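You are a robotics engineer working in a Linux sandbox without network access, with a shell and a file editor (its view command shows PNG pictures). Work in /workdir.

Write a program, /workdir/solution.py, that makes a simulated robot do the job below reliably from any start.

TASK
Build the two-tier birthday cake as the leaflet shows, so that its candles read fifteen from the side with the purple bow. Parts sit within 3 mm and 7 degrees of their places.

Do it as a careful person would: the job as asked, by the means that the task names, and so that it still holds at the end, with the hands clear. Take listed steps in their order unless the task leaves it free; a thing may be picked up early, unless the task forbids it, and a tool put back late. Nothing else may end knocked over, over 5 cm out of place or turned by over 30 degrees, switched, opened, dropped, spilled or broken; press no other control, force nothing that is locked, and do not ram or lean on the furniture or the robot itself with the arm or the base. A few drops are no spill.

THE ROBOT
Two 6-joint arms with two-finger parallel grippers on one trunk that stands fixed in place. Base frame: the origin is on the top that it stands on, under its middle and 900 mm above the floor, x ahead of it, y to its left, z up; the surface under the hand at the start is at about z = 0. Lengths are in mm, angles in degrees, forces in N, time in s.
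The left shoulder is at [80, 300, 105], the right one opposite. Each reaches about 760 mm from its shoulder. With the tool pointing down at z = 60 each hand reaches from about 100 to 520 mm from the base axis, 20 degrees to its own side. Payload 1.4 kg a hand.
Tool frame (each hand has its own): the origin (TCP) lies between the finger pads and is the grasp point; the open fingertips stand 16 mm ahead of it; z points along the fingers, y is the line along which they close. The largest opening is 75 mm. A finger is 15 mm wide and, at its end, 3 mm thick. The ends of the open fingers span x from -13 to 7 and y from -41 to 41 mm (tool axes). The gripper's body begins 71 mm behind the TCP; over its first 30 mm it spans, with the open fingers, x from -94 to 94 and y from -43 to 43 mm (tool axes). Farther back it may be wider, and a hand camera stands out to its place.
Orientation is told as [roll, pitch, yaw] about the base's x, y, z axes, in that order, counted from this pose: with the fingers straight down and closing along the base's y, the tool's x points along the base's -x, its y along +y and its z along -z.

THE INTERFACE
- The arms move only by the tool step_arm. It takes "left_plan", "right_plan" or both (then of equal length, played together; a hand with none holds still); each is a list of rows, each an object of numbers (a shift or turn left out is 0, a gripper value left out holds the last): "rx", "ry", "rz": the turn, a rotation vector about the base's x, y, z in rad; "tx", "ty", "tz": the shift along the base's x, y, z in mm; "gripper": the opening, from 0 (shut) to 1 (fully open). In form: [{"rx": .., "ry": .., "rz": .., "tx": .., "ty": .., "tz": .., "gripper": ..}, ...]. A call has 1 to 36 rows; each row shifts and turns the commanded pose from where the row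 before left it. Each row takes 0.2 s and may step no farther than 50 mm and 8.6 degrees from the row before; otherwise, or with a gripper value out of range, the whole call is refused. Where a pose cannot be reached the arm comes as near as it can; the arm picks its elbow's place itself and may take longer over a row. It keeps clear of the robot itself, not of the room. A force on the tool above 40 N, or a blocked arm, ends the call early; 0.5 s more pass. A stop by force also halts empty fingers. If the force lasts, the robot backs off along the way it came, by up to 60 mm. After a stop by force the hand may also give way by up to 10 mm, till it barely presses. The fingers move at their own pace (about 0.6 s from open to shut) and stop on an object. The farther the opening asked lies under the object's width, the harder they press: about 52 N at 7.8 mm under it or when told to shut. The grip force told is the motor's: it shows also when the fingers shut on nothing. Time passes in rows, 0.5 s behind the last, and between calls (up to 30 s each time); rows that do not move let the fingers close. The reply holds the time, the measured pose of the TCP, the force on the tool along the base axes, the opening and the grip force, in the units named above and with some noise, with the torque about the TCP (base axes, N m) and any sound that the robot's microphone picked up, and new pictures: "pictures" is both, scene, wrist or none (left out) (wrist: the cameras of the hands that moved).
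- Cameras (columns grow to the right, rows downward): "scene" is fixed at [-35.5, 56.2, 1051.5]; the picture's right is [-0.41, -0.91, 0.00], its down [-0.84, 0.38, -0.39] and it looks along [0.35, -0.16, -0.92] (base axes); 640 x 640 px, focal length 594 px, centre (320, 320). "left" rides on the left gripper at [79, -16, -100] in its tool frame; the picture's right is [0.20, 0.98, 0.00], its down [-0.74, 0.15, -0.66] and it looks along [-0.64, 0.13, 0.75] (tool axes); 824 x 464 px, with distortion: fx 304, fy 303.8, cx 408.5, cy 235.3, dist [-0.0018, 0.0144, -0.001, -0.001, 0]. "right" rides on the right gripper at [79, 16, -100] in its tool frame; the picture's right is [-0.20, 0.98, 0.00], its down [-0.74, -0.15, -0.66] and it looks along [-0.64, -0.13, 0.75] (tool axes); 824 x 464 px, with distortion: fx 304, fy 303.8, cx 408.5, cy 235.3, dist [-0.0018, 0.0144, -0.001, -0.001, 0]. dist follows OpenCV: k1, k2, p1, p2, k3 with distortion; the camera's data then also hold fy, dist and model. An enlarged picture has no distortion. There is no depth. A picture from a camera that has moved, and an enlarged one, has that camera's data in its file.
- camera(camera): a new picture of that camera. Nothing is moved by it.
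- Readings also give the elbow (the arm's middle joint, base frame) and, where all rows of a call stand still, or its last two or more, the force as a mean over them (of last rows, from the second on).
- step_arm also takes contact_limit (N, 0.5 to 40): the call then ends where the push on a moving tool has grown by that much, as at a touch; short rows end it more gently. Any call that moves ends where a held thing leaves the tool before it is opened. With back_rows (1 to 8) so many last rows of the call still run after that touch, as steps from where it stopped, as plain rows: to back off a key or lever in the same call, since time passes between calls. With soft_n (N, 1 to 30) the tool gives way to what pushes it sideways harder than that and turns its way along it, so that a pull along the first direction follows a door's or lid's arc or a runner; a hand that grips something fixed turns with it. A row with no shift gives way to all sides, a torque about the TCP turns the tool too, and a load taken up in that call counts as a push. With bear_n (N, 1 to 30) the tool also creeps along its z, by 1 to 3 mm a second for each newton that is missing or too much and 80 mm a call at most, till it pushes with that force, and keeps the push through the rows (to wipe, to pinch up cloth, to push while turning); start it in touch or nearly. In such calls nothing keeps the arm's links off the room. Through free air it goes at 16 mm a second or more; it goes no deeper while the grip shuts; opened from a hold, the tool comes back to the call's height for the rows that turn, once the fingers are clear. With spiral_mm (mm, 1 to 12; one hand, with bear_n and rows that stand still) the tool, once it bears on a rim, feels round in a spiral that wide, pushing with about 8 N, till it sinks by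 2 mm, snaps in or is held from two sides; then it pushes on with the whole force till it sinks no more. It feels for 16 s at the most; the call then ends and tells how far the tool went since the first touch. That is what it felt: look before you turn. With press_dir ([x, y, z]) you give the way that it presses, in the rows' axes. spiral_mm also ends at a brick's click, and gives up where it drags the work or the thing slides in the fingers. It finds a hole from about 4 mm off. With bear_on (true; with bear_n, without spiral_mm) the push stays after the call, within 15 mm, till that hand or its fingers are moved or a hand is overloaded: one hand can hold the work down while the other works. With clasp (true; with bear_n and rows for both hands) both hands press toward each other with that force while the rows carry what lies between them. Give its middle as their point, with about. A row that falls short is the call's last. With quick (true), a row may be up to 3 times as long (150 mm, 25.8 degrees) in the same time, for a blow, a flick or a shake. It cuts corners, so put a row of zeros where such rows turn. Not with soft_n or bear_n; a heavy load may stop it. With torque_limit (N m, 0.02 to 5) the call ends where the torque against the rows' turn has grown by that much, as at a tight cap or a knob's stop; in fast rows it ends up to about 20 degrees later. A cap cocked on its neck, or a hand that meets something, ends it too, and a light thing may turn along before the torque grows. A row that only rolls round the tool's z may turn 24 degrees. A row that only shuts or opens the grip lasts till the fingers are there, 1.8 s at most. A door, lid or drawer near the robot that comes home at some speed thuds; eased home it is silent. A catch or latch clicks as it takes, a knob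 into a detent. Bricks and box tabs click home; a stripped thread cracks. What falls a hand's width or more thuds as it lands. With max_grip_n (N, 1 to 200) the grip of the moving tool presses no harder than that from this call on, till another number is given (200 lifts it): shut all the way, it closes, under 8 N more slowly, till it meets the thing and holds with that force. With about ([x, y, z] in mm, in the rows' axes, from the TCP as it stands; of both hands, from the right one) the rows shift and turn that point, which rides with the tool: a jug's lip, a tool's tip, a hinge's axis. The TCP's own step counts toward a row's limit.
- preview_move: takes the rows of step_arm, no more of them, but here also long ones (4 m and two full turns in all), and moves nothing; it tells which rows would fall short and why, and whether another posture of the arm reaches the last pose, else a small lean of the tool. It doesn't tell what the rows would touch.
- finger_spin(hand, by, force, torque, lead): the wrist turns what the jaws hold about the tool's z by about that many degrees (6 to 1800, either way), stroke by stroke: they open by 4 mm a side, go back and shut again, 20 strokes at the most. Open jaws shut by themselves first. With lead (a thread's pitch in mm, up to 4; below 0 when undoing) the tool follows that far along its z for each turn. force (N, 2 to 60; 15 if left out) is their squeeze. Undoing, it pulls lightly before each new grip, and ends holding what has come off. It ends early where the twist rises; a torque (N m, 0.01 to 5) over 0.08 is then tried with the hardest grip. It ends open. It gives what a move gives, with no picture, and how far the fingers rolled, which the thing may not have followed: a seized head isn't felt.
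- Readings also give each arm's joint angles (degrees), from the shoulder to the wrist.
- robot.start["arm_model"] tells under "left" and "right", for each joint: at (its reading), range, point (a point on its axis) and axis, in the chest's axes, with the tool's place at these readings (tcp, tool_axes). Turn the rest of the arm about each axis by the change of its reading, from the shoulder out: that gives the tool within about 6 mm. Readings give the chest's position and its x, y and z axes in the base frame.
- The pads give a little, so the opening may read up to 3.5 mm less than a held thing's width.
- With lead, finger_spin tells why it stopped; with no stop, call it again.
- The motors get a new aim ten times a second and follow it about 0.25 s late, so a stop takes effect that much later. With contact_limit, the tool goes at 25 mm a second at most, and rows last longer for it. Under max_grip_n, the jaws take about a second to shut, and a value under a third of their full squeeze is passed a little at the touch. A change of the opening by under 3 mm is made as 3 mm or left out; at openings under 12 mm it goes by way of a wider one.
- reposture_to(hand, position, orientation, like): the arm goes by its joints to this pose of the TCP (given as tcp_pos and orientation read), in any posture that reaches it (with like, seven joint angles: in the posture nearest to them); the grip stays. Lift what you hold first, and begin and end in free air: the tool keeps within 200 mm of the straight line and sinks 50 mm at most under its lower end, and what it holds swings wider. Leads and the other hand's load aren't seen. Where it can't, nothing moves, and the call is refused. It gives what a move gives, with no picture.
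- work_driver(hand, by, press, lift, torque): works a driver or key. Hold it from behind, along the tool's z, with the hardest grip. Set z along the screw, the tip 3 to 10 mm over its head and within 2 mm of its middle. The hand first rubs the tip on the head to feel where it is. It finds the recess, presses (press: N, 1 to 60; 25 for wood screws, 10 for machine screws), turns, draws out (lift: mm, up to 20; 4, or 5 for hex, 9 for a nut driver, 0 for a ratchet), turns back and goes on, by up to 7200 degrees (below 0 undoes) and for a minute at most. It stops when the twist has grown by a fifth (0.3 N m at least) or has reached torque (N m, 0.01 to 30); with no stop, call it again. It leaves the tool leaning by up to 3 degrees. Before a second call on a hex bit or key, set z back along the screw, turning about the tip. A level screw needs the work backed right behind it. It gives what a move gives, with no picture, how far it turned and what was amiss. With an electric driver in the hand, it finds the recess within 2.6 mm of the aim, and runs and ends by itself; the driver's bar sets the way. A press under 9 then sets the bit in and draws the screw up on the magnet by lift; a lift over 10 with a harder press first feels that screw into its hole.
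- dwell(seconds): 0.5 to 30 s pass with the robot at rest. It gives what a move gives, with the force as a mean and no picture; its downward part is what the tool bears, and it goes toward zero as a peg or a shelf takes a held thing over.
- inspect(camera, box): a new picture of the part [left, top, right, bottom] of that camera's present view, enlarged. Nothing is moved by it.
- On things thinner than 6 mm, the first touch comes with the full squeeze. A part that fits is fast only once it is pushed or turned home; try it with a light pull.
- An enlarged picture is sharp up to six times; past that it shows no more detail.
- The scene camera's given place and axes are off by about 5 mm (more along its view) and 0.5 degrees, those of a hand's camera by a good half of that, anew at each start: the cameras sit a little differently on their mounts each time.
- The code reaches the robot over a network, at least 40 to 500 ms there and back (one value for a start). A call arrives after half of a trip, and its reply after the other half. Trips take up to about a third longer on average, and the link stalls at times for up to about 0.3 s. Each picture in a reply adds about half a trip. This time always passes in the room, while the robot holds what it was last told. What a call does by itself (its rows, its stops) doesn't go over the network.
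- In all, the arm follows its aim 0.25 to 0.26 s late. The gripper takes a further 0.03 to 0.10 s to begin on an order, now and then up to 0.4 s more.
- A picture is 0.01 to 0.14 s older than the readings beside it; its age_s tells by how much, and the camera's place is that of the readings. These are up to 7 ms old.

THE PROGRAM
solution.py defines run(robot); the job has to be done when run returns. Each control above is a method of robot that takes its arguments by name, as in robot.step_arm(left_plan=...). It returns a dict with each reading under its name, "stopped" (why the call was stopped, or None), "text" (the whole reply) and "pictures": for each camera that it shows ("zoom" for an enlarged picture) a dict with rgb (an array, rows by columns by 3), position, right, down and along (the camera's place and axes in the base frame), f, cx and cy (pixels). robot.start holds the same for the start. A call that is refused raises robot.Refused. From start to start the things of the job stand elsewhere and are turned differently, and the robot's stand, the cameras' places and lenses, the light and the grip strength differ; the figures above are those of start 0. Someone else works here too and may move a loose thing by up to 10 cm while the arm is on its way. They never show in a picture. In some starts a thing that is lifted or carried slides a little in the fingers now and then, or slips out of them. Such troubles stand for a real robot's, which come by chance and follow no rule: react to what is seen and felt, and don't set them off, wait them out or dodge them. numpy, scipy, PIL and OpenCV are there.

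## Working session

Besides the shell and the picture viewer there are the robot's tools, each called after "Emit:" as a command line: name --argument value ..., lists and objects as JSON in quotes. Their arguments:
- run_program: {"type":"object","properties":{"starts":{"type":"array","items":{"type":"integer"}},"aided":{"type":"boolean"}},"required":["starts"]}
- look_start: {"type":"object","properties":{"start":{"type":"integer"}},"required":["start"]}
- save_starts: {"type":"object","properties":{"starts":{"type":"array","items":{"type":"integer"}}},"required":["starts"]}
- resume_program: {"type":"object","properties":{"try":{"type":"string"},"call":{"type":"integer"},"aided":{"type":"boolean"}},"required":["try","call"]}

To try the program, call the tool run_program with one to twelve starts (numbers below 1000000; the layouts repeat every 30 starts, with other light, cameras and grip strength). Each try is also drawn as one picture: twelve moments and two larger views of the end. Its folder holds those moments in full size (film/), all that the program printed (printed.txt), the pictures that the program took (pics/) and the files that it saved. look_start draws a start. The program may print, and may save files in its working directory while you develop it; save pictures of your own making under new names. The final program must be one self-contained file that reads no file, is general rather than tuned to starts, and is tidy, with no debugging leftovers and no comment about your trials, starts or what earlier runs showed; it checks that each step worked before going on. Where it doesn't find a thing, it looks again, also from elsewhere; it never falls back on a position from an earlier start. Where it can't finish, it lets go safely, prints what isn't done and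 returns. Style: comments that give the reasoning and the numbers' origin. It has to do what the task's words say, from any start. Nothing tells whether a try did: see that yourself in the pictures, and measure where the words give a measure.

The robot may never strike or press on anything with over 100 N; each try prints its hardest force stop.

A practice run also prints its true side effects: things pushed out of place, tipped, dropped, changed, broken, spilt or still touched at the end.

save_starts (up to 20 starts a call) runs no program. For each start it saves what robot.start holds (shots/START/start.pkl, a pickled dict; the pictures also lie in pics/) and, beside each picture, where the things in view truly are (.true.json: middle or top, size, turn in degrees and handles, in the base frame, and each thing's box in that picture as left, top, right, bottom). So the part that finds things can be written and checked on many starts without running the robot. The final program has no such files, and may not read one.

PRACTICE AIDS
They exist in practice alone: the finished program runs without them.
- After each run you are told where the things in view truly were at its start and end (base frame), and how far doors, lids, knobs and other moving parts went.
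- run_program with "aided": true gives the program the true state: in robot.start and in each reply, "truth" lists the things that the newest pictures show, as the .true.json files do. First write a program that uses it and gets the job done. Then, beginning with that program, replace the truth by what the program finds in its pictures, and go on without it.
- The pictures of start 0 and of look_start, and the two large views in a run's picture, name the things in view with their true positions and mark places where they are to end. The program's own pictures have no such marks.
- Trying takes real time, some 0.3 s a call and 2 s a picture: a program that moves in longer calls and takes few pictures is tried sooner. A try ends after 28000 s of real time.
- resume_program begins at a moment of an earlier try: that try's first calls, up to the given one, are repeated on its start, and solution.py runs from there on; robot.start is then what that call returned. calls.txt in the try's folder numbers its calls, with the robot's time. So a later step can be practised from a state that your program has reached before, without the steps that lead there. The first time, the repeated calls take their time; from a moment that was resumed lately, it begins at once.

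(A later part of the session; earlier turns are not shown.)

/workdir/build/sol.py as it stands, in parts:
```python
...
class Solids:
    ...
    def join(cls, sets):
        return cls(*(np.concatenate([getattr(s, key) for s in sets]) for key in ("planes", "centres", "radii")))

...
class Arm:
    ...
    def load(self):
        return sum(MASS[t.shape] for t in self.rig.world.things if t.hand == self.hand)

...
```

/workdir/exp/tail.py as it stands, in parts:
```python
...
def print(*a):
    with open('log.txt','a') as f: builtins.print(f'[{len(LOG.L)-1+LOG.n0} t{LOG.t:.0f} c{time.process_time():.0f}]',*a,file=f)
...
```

Emit:
run_program --starts '[183,185,195,197,198,187,200,209,181,184,190,203]' --aided true

```text
start 183: the program ran to its end; ended at 2549 s after 1290 calls; force stops 0; side effects: cake top tier broken; picture: runs/027_start183/film.png
truly, at the start (base frame, mm): large pink cake middle [203.0, -19.0, 40.0], turned 0.0 degrees; white cake pillar middle [510.0, 334.0, 57.0], turned -137.0 degrees; white cake pillar middle [521.0, 230.0, 57.0], turned 122.0 degrees; white cake pillar middle [319.0, 224.0, 57.0], turned -110.0 degrees; red rose pick middle [175.0, 356.0, 11.0], turned -67.0 degrees; red rose pick middle [427.0, 241.0, 32.0], turned 178.0 degrees; yellow rose pick middle [558.0, 143.0, 17.0], turned -28.0 degrees; yellow rose pick middle [406.0, 334.0, 21.0], turned 126.0 degrees; small pink cake middle [333.0, -321.0, 73.0], turned -89.0 degrees; purple five candle middle [188.0, -334.0, 44.0], turned -89.0 degrees; gold crown topper middle [153.0, -467.0, 45.0], turned 124.0 degrees; dark trimmings board middle [418.0, 255.0, 22.0], turned -90.0 degrees; water bottle cap middle [382.0, 412.0, 7.0], turned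 -90.0 degrees; dark tier board middle [288.0, -342.0, 15.0], turned -89.0 degrees; leaflet middle [554.0, -113.0, 133.0], turned -91.0 degrees; water bottle middle [678.0, 304.0, 106.0], turned -98.0 degrees
truly, at the end (base frame, mm): large pink cake middle [203.0, -20.0, 40.0], turned 1.0 degrees; white cake pillar middle [171.0, -52.0, 95.0], turned -41.0 degrees; white cake pillar middle [171.0, 12.0, 95.0], turned 152.0 degrees; white cake pillar middle [235.0, 13.0, 95.0], turned 75.0 degrees; red rose pick middle [125.0, -21.0, 80.0], turned 84.0 degrees; red rose pick middle [281.0, -19.0, 80.0], turned 149.0 degrees; yellow rose pick middle [202.0, 58.0, 80.0], turned 66.0 degrees; small pink cake middle [201.0, -17.0, 185.0], turned 32.0 degrees; purple five candle middle [188.0, -334.0, 44.0], turned -89.0 degrees; water bottle middle [678.0, 304.0, 106.0], turned -98.0 degrees; water bottle cap middle [382.0, 412.0, 7.0], turned -90.0 degrees; dark trimmings board middle [418.0, 255.0, 22.0], turned -90.0 degrees; dark tier board middle [288.0, -342.0, 15.0], turned -89.0 degrees; clear cake dome middle [922.0, 218.0, 49.0], turned -90.0 degrees; chocolate cake middle [922.0, 218.0, 34.0], turned -90.0 degrees; black cake base middle [922.0, 218.0, 10.0], turned -90.0 degrees
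truly, parts that move: gas lighter trigger slides from 0 (shut) to 6 (open) mm: -0 at the start, -0 to -0 on the way, -0 at the end
n.py", line 2601, in run
    done = job.build()
  File "solution.py", line 2580, in build
    self.fill(places)
    ~~~~~~~~~^^^^^^^^
  File "solution.py", line 2697, in fill
    if LOG.t>T_CAP: raise TimeoutError('time cap')
                    ^^^^^^^^^^^^^^^^^^^^^^^^^^^^^^
TimeoutError: time cap

 | setbacks 14

start 185: the program ran to its end; ended at 2573 s after 1172 calls; force stops 0; side effects: cake top tier broken; picture: runs/027_start185/film.png
truly, at the start (base frame, mm): large pink cake middle [293.0, -148.0, 40.0], turned -171.0 degrees; white cake pillar middle [536.0, 62.0, 57.0], turned 28.0 degrees; white cake pillar middle [521.0, 260.0, 57.0], turned 57.0 degrees; white cake pillar middle [558.0, 155.0, 20.0], turned -75.0 degrees; white cake pillar middle [409.0, 189.0, 33.0], turned -93.0 degrees; red rose pick middle [315.0, 292.0, 17.0], turned -162.0 degrees; yellow rose pick middle [199.0, 197.0, 15.0], turned -11.0 degrees; small pink cake middle [325.0, -463.0, 73.0], turned -95.0 degrees; purple one candle middle [186.0, -386.0, 44.0], turned -95.0 degrees; purple five candle middle [180.0, -460.0, 44.0], turned -95.0 degrees; gold crown topper middle [303.0, -581.0, 45.0], turned 60.0 degrees; water bottle cap middle [382.0, 312.0, 7.0], turned -90.0 degrees; leaflet middle [547.0, -210.0, 133.0], turned -89.0 degrees; dark trimmings board middle [418.0, 155.0, 22.0], turned -90.0 degrees; dark tier board middle [279.0, -479.0, 15.0], turned -95.0 degrees; water bottle middle [678.0, 204.0, 106.0], turned -98.0 degrees
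truly, at the end (base frame, mm): large pink cake middle [294.0, -148.0, 40.0], turned -172.0 degrees; white cake pillar middle [267.0, -184.0, 95.0], turned 51.0 degrees; white cake pillar middle [331.0, -175.0, 95.0], turned 63.0 degrees; white cake pillar middle [258.0, -121.0, 95.0], turned 78.0 degrees; white cake pillar middle [322.0, -112.0, 95.0], turned -43.0 degrees; red rose pick middle [373.0, -137.0, 80.0], turned 165.0 degrees; red rose pick middle [216.0, -159.0, 80.0], turned 62.0 degrees; yellow rose pick middle [283.0, -70.0, 80.0], turned -11.0 degrees; yellow rose pick middle [306.0, -226.0, 80.0], turned 145.0 degrees; small pink cake middle [328.0, -466.0, 73.0], turned 175.0 degrees; purple one candle middle [186.0, -386.0, 44.0], turned -95.0 degrees; purple five candle middle [180.0, -460.0, 44.0], turned -95.0 degrees; gold crown topper middle [303.0, -581.0, 45.0], turned 60.0 degrees; dark tier board middle [279.0, -479.0, 15.0], turned -95.0 degrees
[1172 t2572 c212] Not done: small cake, crown, candle 1, candle 5. | setbacks 24

start 195: the program ran to its end; ended at 2005 s after 1249 calls; force stops 0; side effects: none; picture: runs/027_start195/film.png
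truly, at the start (base frame, mm): large pink cake middle [273.0, -147.0, 40.0], turned 175.0 degrees; white cake pillar middle [440.0, 277.0, 57.0], turned -9.0 degrees; white cake pillar middle [443.0, 193.0, 57.0], turned -110.0 degrees; white cake pillar middle [398.0, 200.0, 57.0], turned -25.0 degrees; white cake pillar middle [284.0, 82.0, 57.0], turned 12.0 degrees; red rose pick middle [597.0, 180.0, 11.0], turned 57.0 degrees; red rose pick middle [647.0, 146.0, 11.0], turned 166.0 degrees; yellow rose pick middle [276.0, 164.0, 17.0], turned -120.0 degrees; yellow rose pick middle [644.0, 94.0, 11.0], turned -126.0 degrees; small pink cake middle [330.0, -415.0, 73.0], turned -91.0 degrees; purple one candle middle [186.0, -348.0, 44.0], turned -91.0 degrees; purple five candle middle [185.0, -423.0, 44.0], turned -91.0 degrees; gold crown topper middle [273.0, -551.0, 45.0], turned 150.0 degrees; water bottle cap middle [382.0, 312.0, 7.0], turned -90.0 degrees; leaflet middle [548.0, -220.0, 133.0], turned -90.0 degrees; dark trimmings board middle [418.0, 155.0, 22.0], turned -90.0 degrees
truly, at the end (base frame, mm): large pink cake middle [274.0, -146.0, 40.0], turned 175.0 degrees; white cake pillar middle [303.0, -181.0, 95.0], turned -5.0 degrees; white cake pillar middle [245.0, -111.0, 95.0], turned -53.0 degrees; white cake pillar middle [308.0, -117.0, 95.0], turned -63.0 degrees; white cake pillar middle [239.0, -175.0, 95.0], turned -3.0 degrees; red rose pick middle [352.0, -154.0, 80.0], turned 168.0 degrees; red rose pick middle [195.0, -140.0, 80.0], turned -87.0 degrees; yellow rose pick middle [280.0, -68.0, 80.0], turned -141.0 degrees; yellow rose pick middle [267.0, -225.0, 80.0], turned 62.0 degrees; small pink cake middle [340.0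, -414.0, 73.0], turned 179.0 degrees; purple one candle middle [186.0, -348.0, 44.0], turned -91.0 degrees; purple five candle middle [185.0, -423.0, 44.0], turned -91.0 degrees; gold crown topper middle [273.0, -551.0, 45.0], turned 150.0 degrees; dark tier board middle [285.0, -434.0, 15.0], turned -91.0 degrees; water bottle cap middle [382.0, 312.0, 7.0], turned -90.0 degrees
[1249 t2004 c218] Not done: small cake, crown, candle 1, candle 5. | setbacks 12

start 197: the program ran to its end; ended at 2183 s after 1103 calls; force stops 0; side effects: cake top tier broken; picture: runs/027_start197/film.png
truly, at the start (base frame, mm): large pink cake middle [213.0, -51.0, 40.0], turned -178.0 degrees; white cake pillar middle [541.0, 144.0, 57.0], turned -11.0 degrees; white cake pillar middle [414.0, 288.0, 57.0], turned -179.0 degrees; white cake pillar middle [291.0, 336.0, 57.0], turned -76.0 degrees; white cake pillar middle [538.0, 286.0, 57.0], turned -5.0 degrees; red rose pick middle [451.0, -4.0, 11.0], turned 40.0 degrees; red rose pick middle [576.0, 379.0, 22.0], turned 21.0 degrees; yellow rose pick middle [429.0, 67.0, 22.0], turned 128.0 degrees; yellow rose pick middle [272.0, 175.0, 17.0], turned 116.0 degrees; small pink cake middle [333.0, -347.0, 73.0], turned -91.0 degrees; purple five candle middle [187.0, -354.0, 44.0], turned -91.0 degrees; dark trimmings board middle [418.0, 255.0, 22.0], turned -90.0 degrees; water bottle cap middle [382.0, 412.0, 7.0], turned -90.0 degrees; dark tier board middle [287.0, -366.0, 15.0], turned -91.0 degrees; leaflet middle [555.0, -114.0, 133.0], turned -91.0 degrees; water bottle middle [678.0, 304.0, 106.0], turned -98.0 degrees
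truly, at the end (base frame, mm): large pink cake middle [212.0, -51.0, 40.0], turned -179.0 degrees; white cake pillar middle [181.0, -84.0, 95.0], turned 2.0 degrees; white cake pillar middle [245.0, -83.0, 95.0], turned -147.0 degrees; white cake pillar middle [180.0, -20.0, 95.0], turned -13.0 degrees; red rose pick middle [133.0, -52.0, 80.0], turned -114.0 degrees; yellow rose pick middle [211.0, 27.0, 80.0], turned 142.0 degrees; small pink cake middle [334.0, -347.0, 73.0], turned -92.0 degrees; purple five candle middle [187.0, -354.0, 44.0], turned -91.0 degrees; dark tier board middle [287.0, -366.0, 15.0], turned -91.0 degrees; water bottle cap middle [382.0, 412.0, 7.0], turned -90.0 degrees; dark trimmings board middle [418.0, 255.0, 22.0], turned -90.0 degrees
[1103 t2183 c228] Not done: small cake, crown, candle 1, candle 5. | setbacks 18

start 198: the program ran to its end; ended at 1612 s after 985 calls; force stops 0; side effects: none; picture: runs/027_start198/film.png
truly, at the start (base frame, mm): large pink cake middle [298.0, -30.0, 40.0], turned -178.0 degrees; white cake pillar middle [409.0, 302.0, 33.0], turned 84.0 degrees; white cake pillar middle [465.0, 459.0, 12.0], turned -175.0 degrees; white cake pillar middle [546.0, 153.0, 57.0], turned -2.0 degrees; white cake pillar middle [325.0, 211.0, 57.0], turned -138.0 degrees; red rose pick middle [424.0, 267.0, 25.0], turned -26.0 degrees; red rose pick middle [617.0, 202.0, 11.0], turned -67.0 degrees; yellow rose pick middle [313.0, 265.0, 21.0], turned -63.0 degrees; yellow rose pick middle [433.0, 181.0, 21.0], turned 33.0 degrees; small pink cake middle [320.0, -327.0, 73.0], turned -86.0 degrees; purple one candle middle [171.0, -272.0, 44.0], turned -86.0 degrees; gold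 crown topper middle [231.0, -460.0, 45.0], turned 40.0 degrees; dark trimmings board middle [418.0, 255.0, 22.0], turned -90.0 degrees; water bottle cap middle [382.0, 412.0, 7.0], turned -90.0 degrees; dark tier board middle [276.0, -350.0, 15.0], turned -86.0 degrees; leaflet middle [554.0, -144.0, 133.0], turned -92.0 degrees
truly, at the end (base frame, mm): large pink cake middle [299.0, -30.0, 40.0], turned -178.0 degrees; white cake pillar middle [269.0, -63.0, 95.0], turned -99.0 degrees; white cake pillar middle [267.0, 0.0, 95.0], turned -66.0 degrees; white cake pillar middle [330.0, 3.0, 95.0], turned -67.0 degrees; red rose pick middle [221.0, -33.0, 80.0], turned 78.0 degrees; red rose pick middle [378.0, -27.0, 80.0], turned -13.0 degrees; yellow rose pick middle [302.0, -109.0, 80.0], turned 124.0 degrees; yellow rose pick middle [297.0, 49.0, 80.0], turned 31.0 degrees; small pink cake middle [300.0, -29.0, 185.0], turned -177.0 degrees; purple one candle middle [213.0, 245.0, 12.0], turned 103.0 degrees; purple five candle middle [176.0, -346.0, 44.0], turned -86.0 degrees; gold crown topper middle [300.0, -29.0, 231.0], turned -151.0 degrees; dark tier board middle [276.0, -350.0, 15.0], turned -86.0 degrees; water bottle cap middle [382.0, 412.0, 7.0], turned -90.0 degrees
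[985 t1612 c123] Not done: candle 1, candle 5. | setbacks 15

start 187: the program ran to its end; ended at 2587 s after 1194 calls; force stops 0; side effects: cake top tier broken; picture: runs/027_start187/film.png
truly, at the start (base frame, mm): large pink cake middle [274.0, -170.0, 40.0], turned 88.0 degrees; white cake pillar middle [425.0, 123.0, 57.0], turned 72.0 degrees; white cake pillar middle [552.0, 114.0, 57.0], turned -10.0 degrees; white cake pillar middle [267.0, 186.0, 47.0], turned -145.0 degrees; white cake pillar middle [546.0, 27.0, 57.0], turned -54.0 degrees; red rose pick middle [615.0, 109.0, 15.0], turned -141.0 degrees; red rose pick middle [437.0, 182.0, 34.0], turned -163.0 degrees; yellow rose pick middle [253.0, 70.0, 11.0], turned -3.0 degrees; yellow rose pick middle [420.0, 4.0, 22.0], turned 13.0 degrees; small pink cake middle [312.0, -430.0, 73.0], turned -88.0 degrees; purple five candle middle [167.0, -445.0, 44.0], turned -88.0 degrees; gold crown topper middle [231.0, -571.0, 45.0], turned -40.0 degrees; water bottle cap middle [382.0, 312.0, 7.0], turned -90.0 degrees; leaflet middle [526.0, -237.0, 133.0], turned -90.0 degrees; dark trimmings board middle [418.0, 155.0, 22.0], turned -90.0 degrees; dark tier board middle [267.0, -451.0, 15.0], turned -88.0 degrees
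truly, at the end (base frame, mm): large pink cake middle [274.0, -170.0, 40.0], turned 88.0 degrees; white cake pillar middle [308.0, -139.0, 95.0], turned 36.0 degrees; white cake pillar middle [243.0, -136.0, 95.0], turned -54.0 degrees; white cake pillar middle [241.0, -200.0, 95.0], turned 150.0 degrees; white cake pillar middle [305.0, -203.0, 95.0], turned -88.0 degrees; red rose pick middle [272.0, -248.0, 80.0], turned 0.0 degrees; red rose pick middle [277.0, -91.0, 80.0], turned -137.0 degrees; yellow rose pick middle [353.0, -172.0, 80.0], turned -122.0 degrees; yellow rose pick middle [195.0, -167.0, 80.0], turned 53.0 degrees; small pink cake middle [313.0, -430.0, 73.0], turned -92.0 degrees; purple one candle middle [165.0, -370.0, 44.0], turned -88.0 degrees; purple five candle middle [167.0, -445.0, 44.0], turned -88.0 degrees; dark tier board middle [267.0, -451.0, 15.0], turned -88.0 degrees; leaflet middle [523.0, -249.0, 133.0], turned -90.0 degrees; water bottle cap middle [382.0, 312.0, 7.0], turned -90.0 degrees
n.py", line 2601, in run
    done = job.build()
  File "solution.py", line 2580, in build
    self.fill(places)
    ~~~~~~~~~^^^^^^^^
  File "solution.py", line 2697, in fill
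    if LOG.t>T_CAP: raise TimeoutError('time cap')
                    ^^^^^^^^^^^^^^^^^^^^^^^^^^^^^^
TimeoutError: time cap

 | setbacks 3

start 200: the program ran to its end; ended at 2199 s after 1120 calls; force stops 0; side effects: none; picture: runs/027_start200/film.png
truly, at the start (base frame, mm): large pink cake middle [272.0, -149.0, 40.0], turned 95.0 degrees; white cake pillar middle [387.0, -37.0, 12.0], turned 36.0 degrees; white cake pillar middle [530.0, 209.0, 57.0], turned -13.0 degrees; white cake pillar middle [296.0, 197.0, 57.0], turned -142.0 degrees; white cake pillar middle [412.0, 179.0, 57.0], turned -130.0 degrees; red rose pick middle [502.0, 3.0, 22.0], turned -87.0 degrees; red rose pick middle [210.0, 20.0, 22.0], turned -146.0 degrees; yellow rose pick middle [229.0, 66.0, 11.0], turned -175.0 degrees; yellow rose pick middle [434.0, 45.0, 25.0], turned 63.0 degrees; small pink cake middle [332.0, -411.0, 73.0], turned -88.0 degrees; purple one candle middle [184.0, -353.0, 44.0], turned -88.0 degrees; gold crown topper middle [118.0, -560.0, 14.0], turned 2.0 degrees; water bottle cap middle [382.0, 312.0, 7.0], turned -90.0 degrees; leaflet middle [558.0, -237.0, 133.0], turned -90.0 degrees; dark trimmings board middle [418.0, 155.0, 22.0], turned -90.0 degrees; dark tier board middle [288.0, -433.0, 15.0], turned -88.0 degrees
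truly, at the end (base frame, mm): large pink cake middle [272.0, -149.0, 40.0], turned 95.0 degrees; white cake pillar middle [238.0, -120.0, 95.0], turned 19.0 degrees; red rose pick middle [266.0, -71.0, 80.0], turned 42.0 degrees; red rose pick middle [279.0, -227.0, 80.0], turned 155.0 degrees; yellow rose pick middle [194.0, -155.0, 80.0], turned -121.0 degrees; small pink cake middle [273.0, -149.0, 185.0], turned 94.0 degrees; purple one candle middle [184.0, -353.0, 44.0], turned -88.0 degrees; purple five candle middle [302.0, -128.0, 210.0], turned 89.0 degrees; gold crown topper middle [273.0, -149.0, 231.0], turned -111.0 degrees; dark tier board middle [288.0, -433.0, 15.0], turned -88.0 degrees
[1120 t2199 c139] Not done: candle 1. | setbacks 16

start 209: the program ran to its end; ended at 1286 s after 886 calls; force stops 0; side effects: none; picture: runs/027_start209/film.png
truly, at the start (base frame, mm): large pink cake middle [231.0, -54.0, 40.0], turned 81.0 degrees; white cake pillar middle [538.0, 326.0, 57.0], turned 75.0 degrees; white cake pillar middle [430.0, 174.0, 57.0], turned -131.0 degrees; white cake pillar middle [326.0, 294.0, 57.0], turned -33.0 degrees; red rose pick middle [431.0, 252.0, 32.0], turned 160.0 degrees; yellow rose pick middle [682.0, 149.0, 11.0], turned 29.0 degrees; yellow rose pick middle [271.0, 198.0, 17.0], turned -104.0 degrees; small pink cake middle [335.0, -342.0, 73.0], turned -90.0 degrees; purple one candle middle [190.0, -278.0, 44.0], turned -90.0 degrees; purple five candle middle [190.0, -353.0, 44.0], turned -90.0 degrees; gold crown topper middle [310.0, -470.0, 45.0], turned -12.0 degrees; dark trimmings board middle [418.0, 255.0, 22.0], turned -90.0 degrees; water bottle cap middle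 [382.0, 412.0, 7.0], turned -90.0 degrees; dark tier board middle [290.0, -363.0, 15.0], turned -90.0 degrees; leaflet middle [554.0, -140.0, 133.0], turned -88.0 degrees; purple mug middle [585.0, -483.0, 46.0], turned 30.0 degrees
truly, at the end (base frame, mm): large pink cake middle [231.0, -53.0, 40.0], turned 81.0 degrees; white cake pillar middle [267.0, -25.0, 95.0], turned 24.0 degrees; white cake pillar middle [204.0, -16.0, 95.0], turned -172.0 degrees; white cake pillar middle [195.0, -79.0, 95.0], turned -70.0 degrees; red rose pick middle [243.0, 25.0, 80.0], turned -101.0 degrees; yellow rose pick middle [308.0, -65.0, 80.0], turned 42.0 degrees; yellow rose pick middle [153.0, -40.0, 80.0], turned -146.0 degrees; small pink cake middle [232.0, -51.0, 185.0], turned 82.0 degrees; purple one candle middle [258.0, -73.0, 210.0], turned 82.0 degrees; purple five candle middle [263.0, -38.0, 210.0], turned 81.0 degrees; gold crown topper middle [232.0, -51.0, 231.0], turned 129.0 degrees; dark tier board middle [290.0, -363.0, 15.0], turned -90.0 degrees; water bottle cap middle [382.0, 412.0, 7.0], turned -90.0 degrees; dark trimmings board middle [418.0, 255.0, 22.0], turned -90.0 degrees
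[886 t1286 c113] The cake is built. | setbacks 4

start 181: the program ran to its end; ended at 2694 s after 1131 calls; force stops 0; side effects: none; picture: runs/027_start181/film.png
truly, at the start (base frame, mm): large pink cake middle [291.0, 61.0, 40.0], turned -93.0 degrees; white cake pillar middle [602.0, 355.0, 12.0], turned -116.0 degrees; white cake pillar middle [552.0, 425.0, 20.0], turned 95.0 degrees; white cake pillar middle [285.0, 214.0, 47.0], turned -101.0 degrees; white cake pillar middle [427.0, 289.0, 57.0], turned 25.0 degrees; red rose pick middle [667.0, 291.0, 11.0], turned -38.0 degrees; red rose pick middle [520.0, 175.0, 14.0], turned 21.0 degrees; yellow rose pick middle [438.0, 268.0, 32.0], turned 166.0 degrees; yellow rose pick middle [364.0, 479.0, 36.0], turned 100.0 degrees; small pink cake middle [316.0, -252.0, 73.0], turned -86.0 degrees; purple one candle middle [167.0, -199.0, 44.0], turned -86.0 degrees; purple five candle middle [172.0, -273.0, 44.0], turned -86.0 degrees; gold crown topper middle [239.0, -127.0, 19.0], turned -6.0 degrees; dark trimmings board middle [418.0, 355.0, 22.0], turned -90.0 degrees; dark tier board middle [273.0, -276.0, 15.0], turned -86.0 degrees; purple mug middle [612.0, -367.0, 46.0], turned -25.0 degrees
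truly, at the end (base frame, mm): large pink cake middle [291.0, 61.0, 40.0], turned -93.0 degrees; white cake pillar middle [321.0, 27.0, 95.0], turned 172.0 degrees; white cake pillar middle [261.0, 95.0, 95.0], turned 54.0 degrees; white cake pillar middle [257.0, 31.0, 95.0], turned -128.0 degrees; white cake pillar middle [325.0, 91.0, 95.0], turned -3.0 degrees; red rose pick middle [296.0, 140.0, 80.0], turned 12.0 degrees; red rose pick middle [520.0, 175.0, 14.0], turned 21.0 degrees; yellow rose pick middle [370.0, 57.0, 80.0], turned 44.0 degrees; yellow rose pick middle [213.0, 65.0, 80.0], turned 114.0 degrees; small pink cake middle [316.0, -252.0, 73.0], turned -86.0 degrees; purple one candle middle [167.0, -199.0, 44.0], turned -86.0 degrees; purple five candle middle [172.0, -273.0, 44.0], turned -86.0 degrees; gold crown topper middle [239.0, -127.0, 19.0], turned -6.0 degrees; leaflet middle [558.0, -14.0, 133.0], turned -90.0 degrees; purple mug middle [612.0, -367.0, 46.0], turned -25.0 degrees; empty flavouring bottle middle [776.0, -152.0, 29.0], turned -90.0 degrees
n.py", line 2601, in run
    done = job.build()
  File "solution.py", line 2580, in build
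    self.fill(places)
    ~~~~~~~~~^^^^^^^^
  File "solution.py", line 2697, in fill
    if LOG.t>T_CAP: raise TimeoutError('time cap')
                    ^^^^^^^^^^^^^^^^^^^^^^^^^^^^^^
TimeoutError: time cap

 | setbacks 2

start 184: the program ran to its end; ended at 1805 s after 953 calls; force stops 0; side effects: none; picture: runs/027_start184/film.png
truly, at the start (base frame, mm): large pink cake middle [275.0, -122.0, 40.0], turned -94.0 degrees; white cake pillar middle [549.0, 18.0, 47.0], turned -17.0 degrees; white cake pillar middle [567.0, 273.0, 47.0], turned -157.0 degrees; white cake pillar middle [301.0, 135.0, 57.0], turned -146.0 degrees; white cake pillar middle [519.0, 143.0, 57.0], turned 17.0 degrees; red rose pick middle [390.0, 45.0, 34.0], turned -98.0 degrees; red rose pick middle [418.0, 231.0, 21.0], turned 125.0 degrees; yellow rose pick middle [564.0, 130.0, 17.0], turned 87.0 degrees; small pink cake middle [311.0, -436.0, 73.0], turned -92.0 degrees; purple one candle middle [169.0, -366.0, 44.0], turned -92.0 degrees; purple five candle middle [166.0, -441.0, 44.0], turned -92.0 degrees; gold crown topper middle [233.0, -549.0, 45.0], turned -25.0 degrees; water bottle cap middle [382.0, 312.0, 7.0], turned -90.0 degrees; leaflet middle [530.0, -239.0, 133.0], turned -89.0 degrees; dark trimmings board middle [418.0, 155.0, 22.0], turned -90.0 degrees; dark tier board middle [266.0, -454.0, 15.0], turned -92.0 degrees
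truly, at the end (base frame, mm): large pink cake middle [274.0, -122.0, 40.0], turned -93.0 degrees; white cake pillar middle [244.0, -89.0, 95.0], turned 46.0 degrees; white cake pillar middle [308.0, -92.0, 95.0], turned 175.0 degrees; white cake pillar middle [304.0, -156.0, 95.0], turned -109.0 degrees; white cake pillar middle [240.0, -153.0, 95.0], turned -44.0 degrees; red rose pick middle [270.0, -200.0, 80.0], turned 12.0 degrees; red rose pick middle [279.0, -43.0, 80.0], turned 157.0 degrees; yellow rose pick middle [352.0, -126.0, 80.0], turned -142.0 degrees; yellow rose pick middle [196.0, -117.0, 80.0], turned -57.0 degrees; small pink cake middle [275.0, -124.0, 185.0], turned -94.0 degrees; purple one candle middle [169.0, -366.0, 44.0], turned -92.0 degrees; purple five candle middle [166.0, -441.0, 44.0], turned -92.0 degrees; gold crown topper middle [278.0, -101.0, 231.0], turned -174.0 degrees; leaflet middle [530.0, -239.0, 133.0], turned -89.0 degrees; dark tier board middle [266.0, -454.0, 15.0], turned -92.0 degrees; dark trimmings board middle [418.0, 155.0, 22.0], turned -90.0 degrees
[952 t1750 c147] Not done: candle 1, candle 5. | setbacks 17

start 190: the program ran to its end; ended at 1355 s after 714 calls; force stops 0; side effects: none; picture: runs/027_start190/film.png
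truly, at the start (base frame, mm): large pink cake middle [283.0, -143.0, 40.0], turned -91.0 degrees; white cake pillar middle [322.0, 282.0, 57.0], turned -163.0 degrees; white cake pillar middle [426.0, 272.0, 21.0], turned 6.0 degrees; white cake pillar middle [284.0, 265.0, 20.0], turned -46.0 degrees; white cake pillar middle [388.0, 78.0, 57.0], turned -44.0 degrees; red rose pick middle [571.0, 302.0, 11.0], turned 61.0 degrees; red rose pick middle [317.0, 210.0, 34.0], turned 175.0 degrees; yellow rose pick middle [439.0, 315.0, 15.0], turned -160.0 degrees; small pink cake middle [335.0, -439.0, 73.0], turned -90.0 degrees; purple one candle middle [190.0, -373.0, 44.0], turned -90.0 degrees; purple five candle middle [190.0, -448.0, 44.0], turned -90.0 degrees; gold crown topper middle [163.0, -526.0, 45.0], turned -157.0 degrees; water bottle cap middle [381.0, 315.0, 7.0], turned -87.0 degrees; leaflet middle [548.0, -220.0, 133.0], turned -90.0 degrees; dark trimmings board middle [418.0, 155.0, 22.0], turned -90.0 degrees; dark tier board middle [290.0, -458.0, 15.0], turned -90.0 degrees
truly, at the end (base frame, mm): large pink cake middle [284.0, -143.0, 40.0], turned -91.0 degrees; white cake pillar middle [315.0, -176.0, 95.0], turned -144.0 degrees; white cake pillar middle [252.0, -111.0, 95.0], turned -69.0 degrees; white cake pillar middle [316.0, -112.0, 95.0], turned 13.0 degrees; white cake pillar middle [251.0, -175.0, 95.0], turned -23.0 degrees; red rose pick middle [286.0, -65.0, 80.0], turned 53.0 degrees; red rose pick middle [283.0, -222.0, 80.0], turned 71.0 degrees; yellow rose pick middle [363.0, -145.0, 80.0], turned -35.0 degrees; yellow rose pick middle [664.0, 131.0, 22.0], turned -65.0 degrees; small pink cake middle [338.0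, -439.0, 73.0], turned -90.0 degrees; purple one candle middle [190.0, -373.0, 44.0], turned -90.0 degrees; purple five candle middle [190.0, -448.0, 44.0], turned -90.0 degrees; gold crown topper middle [163.0, -526.0, 45.0], turned -157.0 degrees; dark tier board middle [290.0, -458.0, 15.0], turned -90.0 degrees
[714 t1355 c121] Not done: yellow rose, small cake, crown, candle 1, candle 5. | setbacks 13

start 203: the program ran to its end; ended at 2715 s after 1180 calls; force stops 0; side effects: none; picture: runs/027_start203/film.png
truly, at the start (base frame, mm): large pink cake middle [223.0, -29.0, 40.0], turned -97.0 degrees; white cake pillar middle [431.0, 169.0, 57.0], turned -49.0 degrees; white cake pillar middle [535.0, 349.0, 57.0], turned 57.0 degrees; white cake pillar middle [396.0, 295.0, 57.0], turned -110.0 degrees; white cake pillar middle [528.0, 66.0, 15.0], turned -2.0 degrees; red rose pick middle [612.0, 329.0, 11.0], turned -79.0 degrees; red rose pick middle [534.0, 175.0, 32.0], turned 156.0 degrees; yellow rose pick middle [328.0, 232.0, 34.0], turned -92.0 degrees; yellow rose pick middle [293.0, 296.0, 21.0], turned 7.0 degrees; small pink cake middle [321.0, -324.0, 73.0], turned -87.0 degrees; purple one candle middle [172.0, -268.0, 44.0], turned -87.0 degrees; purple five candle middle [176.0, -343.0, 44.0], turned -87.0 degrees; gold crown topper middle [179.0, -397.0, 45.0], turned -17.0 degrees; dark trimmings board middle [418.0, 255.0, 22.0], turned -90.0 degrees; water bottle cap middle [382.0, 412.0, 7.0], turned -90.0 degrees; dark tier board middle [277.0, -347.0, 15.0], turned -87.0 degrees
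truly, at the end (base frame, mm): large pink cake middle [223.0, -29.0, 40.0], turned -97.0 degrees; white cake pillar middle [187.0, -57.0, 95.0], turned -81.0 degrees; white cake pillar middle [250.0, -65.0, 95.0], turned -13.0 degrees; white cake pillar middle [259.0, -2.0, 95.0], turned -151.0 degrees; white cake pillar middle [528.0, 66.0, 15.0], turned -2.0 degrees; red rose pick middle [612.0, 329.0, 11.0], turned -79.0 degrees; red rose pick middle [534.0, 175.0, 32.0], turned 156.0 degrees; yellow rose pick middle [328.0, 232.0, 34.0], turned -92.0 degrees; yellow rose pick middle [293.0, 296.0, 21.0], turned 7.0 degrees; small pink cake middle [321.0, -324.0, 73.0], turned -87.0 degrees; dark tier board middle [277.0, -347.0, 15.0], turned -87.0 degrees; leaflet middle [550.0, -118.0, 133.0], turned -90.0 degrees; water bottle cap middle [382.0, 412.0, 7.0], turned -90.0 degrees
n.py", line 2601, in run
    done = job.build()
  File "solution.py", line 2580, in build
    self.fill(places)
    ~~~~~~~~~^^^^^^^^
  File "solution.py", line 2697, in fill
    if LOG.t>T_CAP: raise TimeoutError('time cap')
                    ^^^^^^^^^^^^^^^^^^^^^^^^^^^^^^
TimeoutError: time cap

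 | setbacks 2
```

```bash
cd /workdir; for s in 183 185 195 197 198 187 200 209 181 184 190 203; do echo "== $s"; grep -E "SETBACK|seek |shut_gently" runs/027_start$s/log.txt | sed -e 's/SETBACK //; s/; the commanded pose is now the measured one//; s/ c[0-9]*\]/]/; s/the //g; s/ ([0-9]*s)//' | cut -c1-110 | awk '{k=$0; sub(/^\[[^]]*\] /,"",k); if(k==p){n++} else {if(n)printf " x%d",n+1; printf "\n%s",$0; n=0}; p=k} END{if(n)printf " x%d",n+1; print ""}' | tr '\n' ';' ; echo; done
```

```text
== 183
;[269 t522] red rose sits otherwise in fingers than was planned for;[431 t809] seek yellow rose;[646 t1162] shut_gently (9.8, 4.8);[708 t1255] small cake is not seen in its place;[726 t1301] seek small cake;[742 t1327] left arm stopped: stopped in row 1 (left hand): held thing left tool x2;[758 t1346] shut_gently (15.4, 0.1);[758 t1346] fingers missed small cake;[806 t1474] seek small cake;[832 t1508] shut_gently (9.4, 3.1);[857 t1553] small cake cannot be made out above its place x3;[903 t1621] small cake could not be got to its place with that grip;[949 t1739] seek small cake;[952 t1749] small cake is not as it was;[987 t1830] seek small cake;[987 t1830] no grip suits small cake;[1033 t1951] seek small cake;[1044 t1972] left arm stopped: stopped in row 1 (left hand): held thing left tool x2;[1055 t1984] shut_gently (8.0, 0.0);[1055 t1984] fingers missed small cake;[1195 t2313] seek small cake;
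== 185
;[128 t332] pillar sits otherwise in fingers than was planned for;[323 t657] no clear route for right arm x2;[645 t1262] right arm stopped: stopped in row 1 (right hand): held thing left tool;[653 t1271] shut_gently (8.8, 3.1);[687 t1321] shut_gently (9.7, 5.5);[718 t1379] small cake could not be made out in hand;[756 t1480] seek small cake;[771 t1506] right arm stopped: stopped in row 1 (right hand): held thing left tool x5;[793 t1532] shut_gently (15.5, 0.0);[793 t1532] fingers missed small cake;[826 t1618] seek small cake;[830 t1636] small cake is not as it was;[866 t1732] seek small cake;[870 t1746] small cake is not as it was;[907 t1845] seek small cake;[911 t1860] small cake is not as it was;[946 t1950] seek small cake;[950 t1966] small cake is not as it was;[985 t2052] seek small cake;[988 t2067] small cake is not as it was;[1023 t2152] seek small cake;[1026 t2162] small cake is not as it was;[1062 t2257] seek small cake;[1066 t2274] small cake is not as it was;[1090 t2339] no clear route for right arm x4;[1093 t2355] small cake is not as it was;[1128 t2440] seek small cake;[1131 t2452] small cake is not as it was;[1169 t2559] seek small cake;
== 195
;[314 t573] no clear route for left arm;[546 t982] shut_gently (9.7, 5.6);[577 t1027] shut_gently (9.7, 6.2);[657 t1156] small cake cannot be made out above its place x2;[779 t1330] small cake sits otherwise in fingers than was planned for;[829 t1403] small cake cannot be made out above its place x2;[936 t1551] small cake cannot be stood true on pillars;[974 t1608] small cake cannot be made out above its place;[1082 t1759] small cake cannot be stood true on pillars;[1119 t1820] small cake cannot be made out above its place;[1214 t1942] small cake cannot be stood true on pillars;[1231 t1969] small cake cannot be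 made out above its place;
== 197
;[339 t632] yellow rose sits otherwise in fingers than was planned for;[589 t1049] right arm stopped: stopped in row 1 (right hand): held thing left tool x5;[605 t1066] shut_gently (15.2, 0.1);[605 t1066] fingers missed small cake;[652 t1160] seek small cake;[655 t1170] small cake is not as it was;[697 t1253] seek small cake;[700 t1263] small cake is not as it was;[733 t1335] seek small cake;[736 t1347] small cake is not as it was;[778 t1439] seek small cake;[781 t1450] small cake is not as it was;[816 t1531] seek small cake;[819 t1543] small cake is not as it was;[866 t1630] seek small cake;[869 t1640] small cake is not as it was;[905 t1716] seek small cake;[908 t1727] small cake is not as it was;[941 t1800] seek small cake;[944 t1809] small cake is not as it was;[982 t1891] seek small cake;[985 t1904] small cake is not as it was;[1021 t1978] seek small cake;[1025 t1995] small cake is not as it was;[1062 t2083] seek small cake;[1065 t2096] small cake is not as it was;[1101 t2174] seek small cake;
== 198
;[249 t472] no clear route for right arm;[436 t811] seek red rose;[452 t830] no clear route for right arm;[499 t904] shut_gently (9.8, 6.2);[534 t953] shut_gently (10.0, 6.5);[576 t1011] small cake sits otherwise in fingers than was planned for;[751 t1253] fingers missed candle 1 x12;
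== 187
;[475 t898] red rose calls for another grip;[565 t1026] shut_gently (9.0, 8.6);[567 t1029] right arm stopped: stopped in row 4 (right hand): held thing left tool;[576 t1039] small cake is not as it was;[699 t1333] seek small cake;
== 200
;[90 t276] no clear route for right arm;[232 t507] pillar sits otherwise in fingers than was planned for;[291 t624] right arm stopped: stopped in row 23 (right hand): arm was blocked;[575 t1133] shut_gently (10.4, 4.4);[607 t1180] shut_gently (10.1, 4.9);[652 t1247] small cake sits otherwise in fingers than was planned for;[901 t1626] no grip suits candle 1;[923 t1686] seek candle 1;[923 t1686] no grip suits candle 1;[944 t1743] seek candle 1;[944 t1743] no grip suits candle 1;[958 t1775] seek candle 1;[958 t1775] no grip suits candle 1;[974 t1817] seek candle 1;[974 t1817] no grip suits candle 1;[994 t1877] seek candle 1;[994 t1877] no grip suits candle 1;[1010 t1914] seek candle 1;[1010 t1914] no grip suits candle 1;[1026 t1951] seek candle 1;[1026 t1951] no grip suits candle 1;[1046 t2006] seek candle 1;[1046 t2006] no grip suits candle 1;[1066 t2060] seek candle 1;[1066 t2060] no grip suits candle 1;[1086 t2117] seek candle 1;[1086 t2117] no grip suits candle 1;[1102 t2156] seek candle 1;[1102 t2156] no grip suits candle 1;[1118 t2191] seek candle 1;
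== 209
;[85 t230] no clear route for right arm;[476 t733] shut_gently (9.6, 5.5);[563 t823] small cake is not seen in its place;[581 t865] seek small cake;[599 t887] shut_gently (10.4, 5.6);[695 t1006] right arm stopped: out of reach;[812 t1166] right arm stopped: stopped in row 7 (right hand): held thing left tool;
== 181
;[328 t685] red rose calls for another grip;[346 t724] left arm would pass a joint's limit;
== 184
;[337 t704] left arm stopped: out of reach;[439 t890] seek yellow rose;[550 t1127] seek red rose;[573 t1164] no clear route for left arm;[740 t1482] shut_gently (9.5, 7.0);[840 t1649] crown sits otherwise in fingers than was planned for;[903 t1750] no clear route for right arm x14;
== 190
;[72 t215] right arm stopped: out of reach;[500 t790] left arm would pass a joint's limit;[506 t795] no grip suits yellow rose;[525 t836] seek yellow rose;[525 t836] no grip suits yellow rose;[543 t883] seek yellow rose;[543 t883] no grip suits yellow rose;[563 t939] seek yellow rose;[563 t939] no grip suits yellow rose;[582 t992] seek yellow rose;[582 t992] no grip suits yellow rose;[600 t1035] seek yellow rose;[600 t1035] no grip suits yellow rose;[618 t1081] seek yellow rose;[618 t1081] no grip suits yellow rose;[635 t1133] seek yellow rose;[635 t1133] no grip suits yellow rose;[654 t1187] seek yellow rose;[654 t1187] no grip suits yellow rose;[673 t1240] seek yellow rose;[673 t1240] no grip suits yellow rose;[691 t1291] seek yellow rose;[691 t1291] no grip suits yellow rose;[711 t1344] seek yellow rose;
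== 203
;[180 t325] no grip suits pillar;[292 t591] seek pillar;[606 t1347] left arm stopped: out of reach;[1088 t2495] seek pillar;
```

```bash
cd /workdir && cat > tmp/gs2.py <<'E'
import pickle,glob,sys
for run in sorted(sum([glob.glob(f'runs/{p}*') for p in sys.argv[1:]],[])):
    try: L=pickle.load(open(run+'/log.pkl','rb'))
    except Exception as e: continue
    out='';on=0
    for i,(n,k,r) in enumerate(L):
        if n!='step_arm' or 'right_plan' not in k: continue
        rows=k.get('right_plan',[])
        g=[round(x['gripper']*75,1) for x in rows if 'gripper' in x]
        if k.get('max_grip_n',99)==6: on=9;out+=f'\n  {i}:'
        if on:
            on-=1
            mv=max([abs(x.get('tz',0)) for x in rows]+[0])>.5
            if g and g[0]>12: out+=' open';on=0;continue
            out+=f" {'^' if mv else ''}{'L' if k.get('max_grip_n')==9.5 else ''}{r['right_gripper_width']}/{r['right_finger_force']}{'!' if r['stopped'] else ''}"
    if out: print(run[5:],out)
E
python3 tmp/gs2.py 027
```

```text
027_start183 
  638: 11.2/9.0 open
  640: 9.8/3.6 9.8/5.0 9.8/4.5 9.8/4.6 L9.8/4.9 9.8/5.0 9.8/4.8 ^9.8/5.3 9.8/5.0
  822: 10.8/5.7 10.5/3.2 8.8/23.3 open
  826: 9.8/16.6 9.1/2.6 9.4/3.6 9.4/3.2 L9.4/3.2 9.4/3.0 9.4/3.1 ^9.1/3.2 9.1/3.4
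027_start184 
  732: 11.2/17.0 open
  734: 10.4/2.5 10.4/2.9 10.4/3.2 10.4/3.2 L9.7/8.0 9.5/6.7 9.5/7.0 ^9.4/6.1 9.4/6.2
027_start185 
  643: 8.8/28.4 open
  645: 9.2/5.3! open
  647: 9.7/16.7 8.8/2.4 8.8/3.1 8.8/2.9 L8.8/3.0 8.8/2.9 8.8/3.1 ^8.8/3.1 8.8/2.9
  679: 11.3/5.1 open
  681: 9.2/3.2 9.9/6.9 9.9/7.2 9.9/6.5 L9.7/6.1 9.7/5.1 9.7/5.5 ^9.4/4.1 9.4/4.4
  767: 10.7/9.5 10.1/5.7 9.9/4.4 9.7/4.2 L9.7/34.8! open
  773: 9.9/17.0 8.8/1.8 7.6/30.4! open
  777: 9.2/10.0 8.6/6.3 8.4/5.5! open
  781: 9.2/13.7 open
  783: 9.2/9.6 8.6/5.7 8.4/5.2! open
  787: 9.0/12.6 open
  789: 9.0/8.5 8.4/5.0! open
  792: 8.8/12.0 open
027_start187 
  559: 9.2/3.3 9.4/4.8 9.5/5.0 9.5/5.0 L9.4/10.5 9.2/9.0 9.0/8.6 ^5.2/56.6! ^7.7/0.0
027_start195 
  533: 10.6/4.0 10.4/3.9 10.4/3.6 10.6/5.3 L10.8/6.2 11.0/5.9 open
  540: 10.8/5.0 10.8/4.5 10.6/3.6 10.6/3.5 L10.1/7.4 9.7/6.4 9.7/5.6 ^9.5/5.5 9.5/5.6
  571: 10.8/36.9 10.6/3.5 10.6/4.0 10.6/3.7 L10.1/7.6 9.7/6.7 9.7/6.2 ^9.7/6.3 9.7/5.8
027_start197 
  586: 11.3/4.0 open
  588: 9.8/32.0 8.2/50.5! open
  591: 7.8/30.2 open
  593: 8.6/12.6 open
  595: 12.5/0.0! open
  597: 9.0/6.8 8.6/4.9! open
  600: 9.0/10.0 8.6/7.8! open
  603: 9.0/11.7 9.4/0.2! open
027_start198 
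  493: 10.7/4.0 10.4/3.3 10.4/2.6 10.4/2.9 L10.0/8.7 9.8/7.3 9.8/6.2 ^9.6/6.4 9.6/6.6
  526: 11.3/3.6 open
  528: 10.5/3.9 10.4/3.7 10.5/3.7 10.7/3.6 L10.1/7.6 10.1/6.8 10.0/6.5 ^9.8/5.2 9.8/5.4
027_start200 
  569: 10.3/3.9 10.3/4.6 10.4/4.8 10.4/4.8 L10.4/5.3 10.4/4.9 10.4/4.4 ^9.7/7.8 9.5/6.6
  601: 9.9/4.6 9.9/4.7 10.1/4.8 10.1/4.6 L10.1/4.9 10.1/5.1 10.1/4.9 ^9.5/9.5 9.4/8.3
027_start209 
  468: 11.7/5.9 open
  470: 10.7/15.9 9.6/4.4 9.6/5.6 9.6/5.2 L9.6/5.6 9.6/6.1 9.6/5.5 ^9.6/4.9 9.6/5.4
```

```bash
cd /workdir && ls exp; cat > tmp/gs3.py <<'E'
import pickle,glob,sys,collections,os
C=collections.defaultdict(list)
for run in sorted(glob.glob('runs/0*')):
    if int(run[5:8])>25: continue
    try: L=pickle.load(open(run+'/log.pkl','rb'))
    except Exception as e: continue
    lim=200;w=75
    for i,x in enumerate(L):
        try: n,k,r=x
        except Exception: break
        if n!='step_arm' or 'right_plan' not in k or not isinstance(r,dict) or 'right_gripper_width' not in r: continue
        lim=k.get('max_grip_n',lim)
        g=[round(x['gripper']*75,1) for x in k['right_plan'] if 'gripper' in x]
        p=r['right_tcp_pos']
        if g and g[-1]<11.5 and 85<p[2]<135 and 280<p[0]<370 and p[1]<-200 and w>11.5:
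            C[run[5:8],round(g[-1]*2)/2,lim].append((r['right_gripper_width'],r['right_finger_force']))
        w=r['right_gripper_width']
for k,v in C.items(): print(k,len(v),' '.join(f'{a}/{b:.0f}' for a,b in v[:14]))
E
python3 tmp/gs3.py | cut -c1-200
```

```text
ba.py
cap.py
m1.py
noroses.py
t1.py
t10.py
t11.py
t12.py
t13.py
t14.py
t15.py
t16.py
t17.py
t18.py
t19.py
t2.py
t20.py
t21.py
t22.py
t23.py
t24.py
t25.py
t26.py
t3.py
t4.py
t5.py
t6.py
t7.py
t8.py
t9.py
tail.py
x1.py
x2.py
x3.py
x4.py
x5.py
x6.py
x7.py
x8.py
('011', 0.0, 45) 1 7.2/42
('012', 0.0, 3) 1 10.8/3
('012', 0.0, 4) 1 11.0/4
('012', 0.0, 11) 1 9.6/8
('012', 0.0, 16) 1 9.4/12
('012', 0.0, 5) 1 11.3/5
('012', 0.0, 6) 1 10.7/5
('012', 0.0, 7) 1 10.5/6
('012', 0.0, 8.5) 1 10.4/6
('013', 0.0, 12) 1 9.7/11
('013', 0.0, 13.5) 1 9.9/11
('013', 0.0, 15) 1 9.3/13
('014', 8.0, 9.5) 1 9.2/23
('014', 8.0, 200) 1 9.0/9
('014', 7.5, 7.8) 2 9.4/5 9.6/17
('014', 7.0, 200) 1 9.3/14
('014', 7.0, 9.5) 2 10.1/7 9.3/18
('014', 0.0, 7.8) 1 10.1/20
('015', 0.0, 5) 3 10.2/2 10.7/4 10.3/4
('015', 0.0, 6) 3 10.2/29 10.4/5 10.1/4
('015', 0.0, 7) 3 11.2/17 9.9/6 10.1/4
('015', 0.0, 7.9) 3 11.6/8 10.5/6 8.5/26
('015', 10.0, 200) 3 10.5/16 10.1/16 10.3/17
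('015', 9.5, 200) 2 9.4/45 10.3/19
('015', 9.0, 200) 2 7.0/42 9.2/4
('015', 8.5, 200) 2 9.4/0 8.6/4
('015', 0.0, 4) 3 10.9/2 10.8/3 11.2/6
('015', 0.0, 5.5) 3 8.3/20 11.2/8 11.4/5
('015', 0.0, 6.5) 3 5.8/4 8.4/21 9.4/22
('015', 0.0, 7.5) 3 5.8/4 6.6/6 10.3/4
('015', 9.0, 6) 3 10.1/4 9.8/3 10.4/4
('015', 8.5, 6.5) 3 10.5/3 10.5/2 10.4/4
('015', 8.0, 7) 3 10.1/5 9.4/3 10.0/6
('015', 7.0, 7.5) 3 10.9/5 9.8/5 10.2/6
('016', 8.5, 7.9) 3 10.9/5 9.9/8 11.1/8
('016', 8.0, 7.9) 6 10.5/6 10.9/8 10.1/7 10.3/6 9.9/7 9.0/10
('016', 9.0, 7) 3 10.1/5 10.9/16 10.8/19
('016', 8.5, 7) 17 10.7/7 9.9/6 10.1/4 10.1/3 10.1/3 10.4/20 10.7/17 10.3/17 10.0/5 10.5/6 9.9/3 10.5/18 9.5/4 10.2/3
('016', 8.0, 7) 7 9.9/16 9.7/4 10.1/6 8.7/0 9.9/15 9.9/5 7.2/0
('016', 8.5, 6) 3 10.6/3 10.6/3 10.3/4
('016', 7.5, 6) 3 10.2/3 10.3/4 10.5/4
('016', 8.0, 7.5) 3 11.2/8 10.3/5 11.1/8
('016', 7.5, 7.9) 4 10.1/7 10.1/7 8.1/28 8.4/43
('016', 7.5, 7.5) 2 9.5/5 9.2/5
('017', 8.5, 7) 15 10.8/28 10.8/5 11.3/4 11.3/4 10.9/6 10.5/4 9.0/18 9.9/8 11.2/6 10.1/38 10.5/37 10.7/5 10.7/3 10.9/8
('019', 8.5, 4) 18 10.1/4 11.6/4 10.8/16 9.8/3 10.1/5 10.1/3 11.2/3 10.6/46 10.5/4 9.6/3 10.4/19 10.4/3 11.4/2 10.1/4
('019', 8.5, 6) 32 10.5/19 10.5/20 10.5/2 10.2/2 10.5/16 10.5/15 9.4/3 10.5/3 10.1/18 9.4/38 10.1/2 10.5/4 9.8/16 11.3/5
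('019', 7.0, 7) 44 7.2/4 11.1/0 8.6/1 7.5/0 7.8/1 8.5/0 7.1/1 7.1/2 7.1/1 7.6/25 7.6/0 7.6/0 7.6/0 9.0/0
('019', 7.0, 4) 41 7.2/6 7.4/5 7.3/4 6.5/25 6.3/25 7.3/0 7.0/2 7.0/4 7.6/53 7.6/0 7.6/0 7.4/0 7.8/18 7.8/19
('019', 7.0, 6) 86 7.2/10 12.0/0 11.2/0 7.2/4 6.8/29 7.5/0 7.0/22 7.5/0 6.8/7 11.6/1 7.0/4 7.0/2 7.7/0 6.5/22
('019', 8.5, 7) 16 9.5/5 10.1/4 9.8/4 10.5/15 9.4/38 10.1/17 10.1/4 9.9/38 10.4/19 10.4/7 9.8/3 10.8/17 10.4/4 9.3/2
('019', 8.0, 4) 1 11.5/3
('019', 7.5, 6) 2 10.2/4 10.5/28
('020', 0.0, 5) 26 11.5/4 10.0/3 10.2/4 10.2/3 9.5/32 11.1/4 10.5/2 10.0/4 10.2/6 10.0/3 10.2/4 9.5/3 9.9/2 10.0/3
('020', 0.0, 6) 22 9.8/4 10.5/3 10.5/5 10.0/4 10.4/4 10.4/6 10.4/3 11.2/5 10.0/2 10.0/3 9.9/2 10.2/4 10.0/4 9.0/2
('020', 8.5, 5) 15 10.8/4 10.1/3 10.6/4 9.5/5 10.5/6 10.4/17 10.5/3 8.8/29 8.6/23 10.4/4 10.1/3 10.4/3 10.8/2 10.5/4
('020', 8.5, 6) 11 10.4/3 10.6/3 10.1/2 10.0/2 11.1/4 9.4/3 10.4/3 10.1/3 10.1/3 11.2/8 9.4/3
('021', 11.0, 200) 6 10.3/52 11.1/0 11.2/0 11.1/0 8.9/48 10.4/0
('021', 8.5, 1.5) 20 11.0/4 11.0/2 11.6/3 10.7/17 11.3/4 11.3/4 11.0/4 9.6/37 10.4/1 9.3/22 10.4/4 11.6/5 11.8/3 11.0/34
('021', 10.5, 200) 15 10.9/22 10.9/1 10.1/0 10.1/0 10.1/0 10.1/0 10.1/0 10.9/0 10.1/1 10.1/0 11.5/6 11.5/7 11.5/5 10.8/0
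('021', 10.5, 1.5) 8 11.5/5 10.8/29 9.0/38 10.8/2 10.8/1 11.4/4 11.2/35 10.2/0
('024', 8.5, 200) 8 10.8/21 10.7/23 10.4/21 10.1/22 9.4/16 10.7/21 10.4/20 10.1/21
('024', 6.5, 5) 2 67.1/5 65.2/9
('024', 6.5, 7) 8 67.1/5 18.7/4 65.5/13 69.0/15 63.4/14 64.1/9 63.7/15 63.4/2
('024', 6.5, 7.9) 2 64.0/4 64.8/5
('025', 10.0, 200) 10 9.8/0 10.3/0 10.1/0 9.9/0 9.7/0 9.0/0 9.4/0 9.0/0 9.4/0 9.1/0
```

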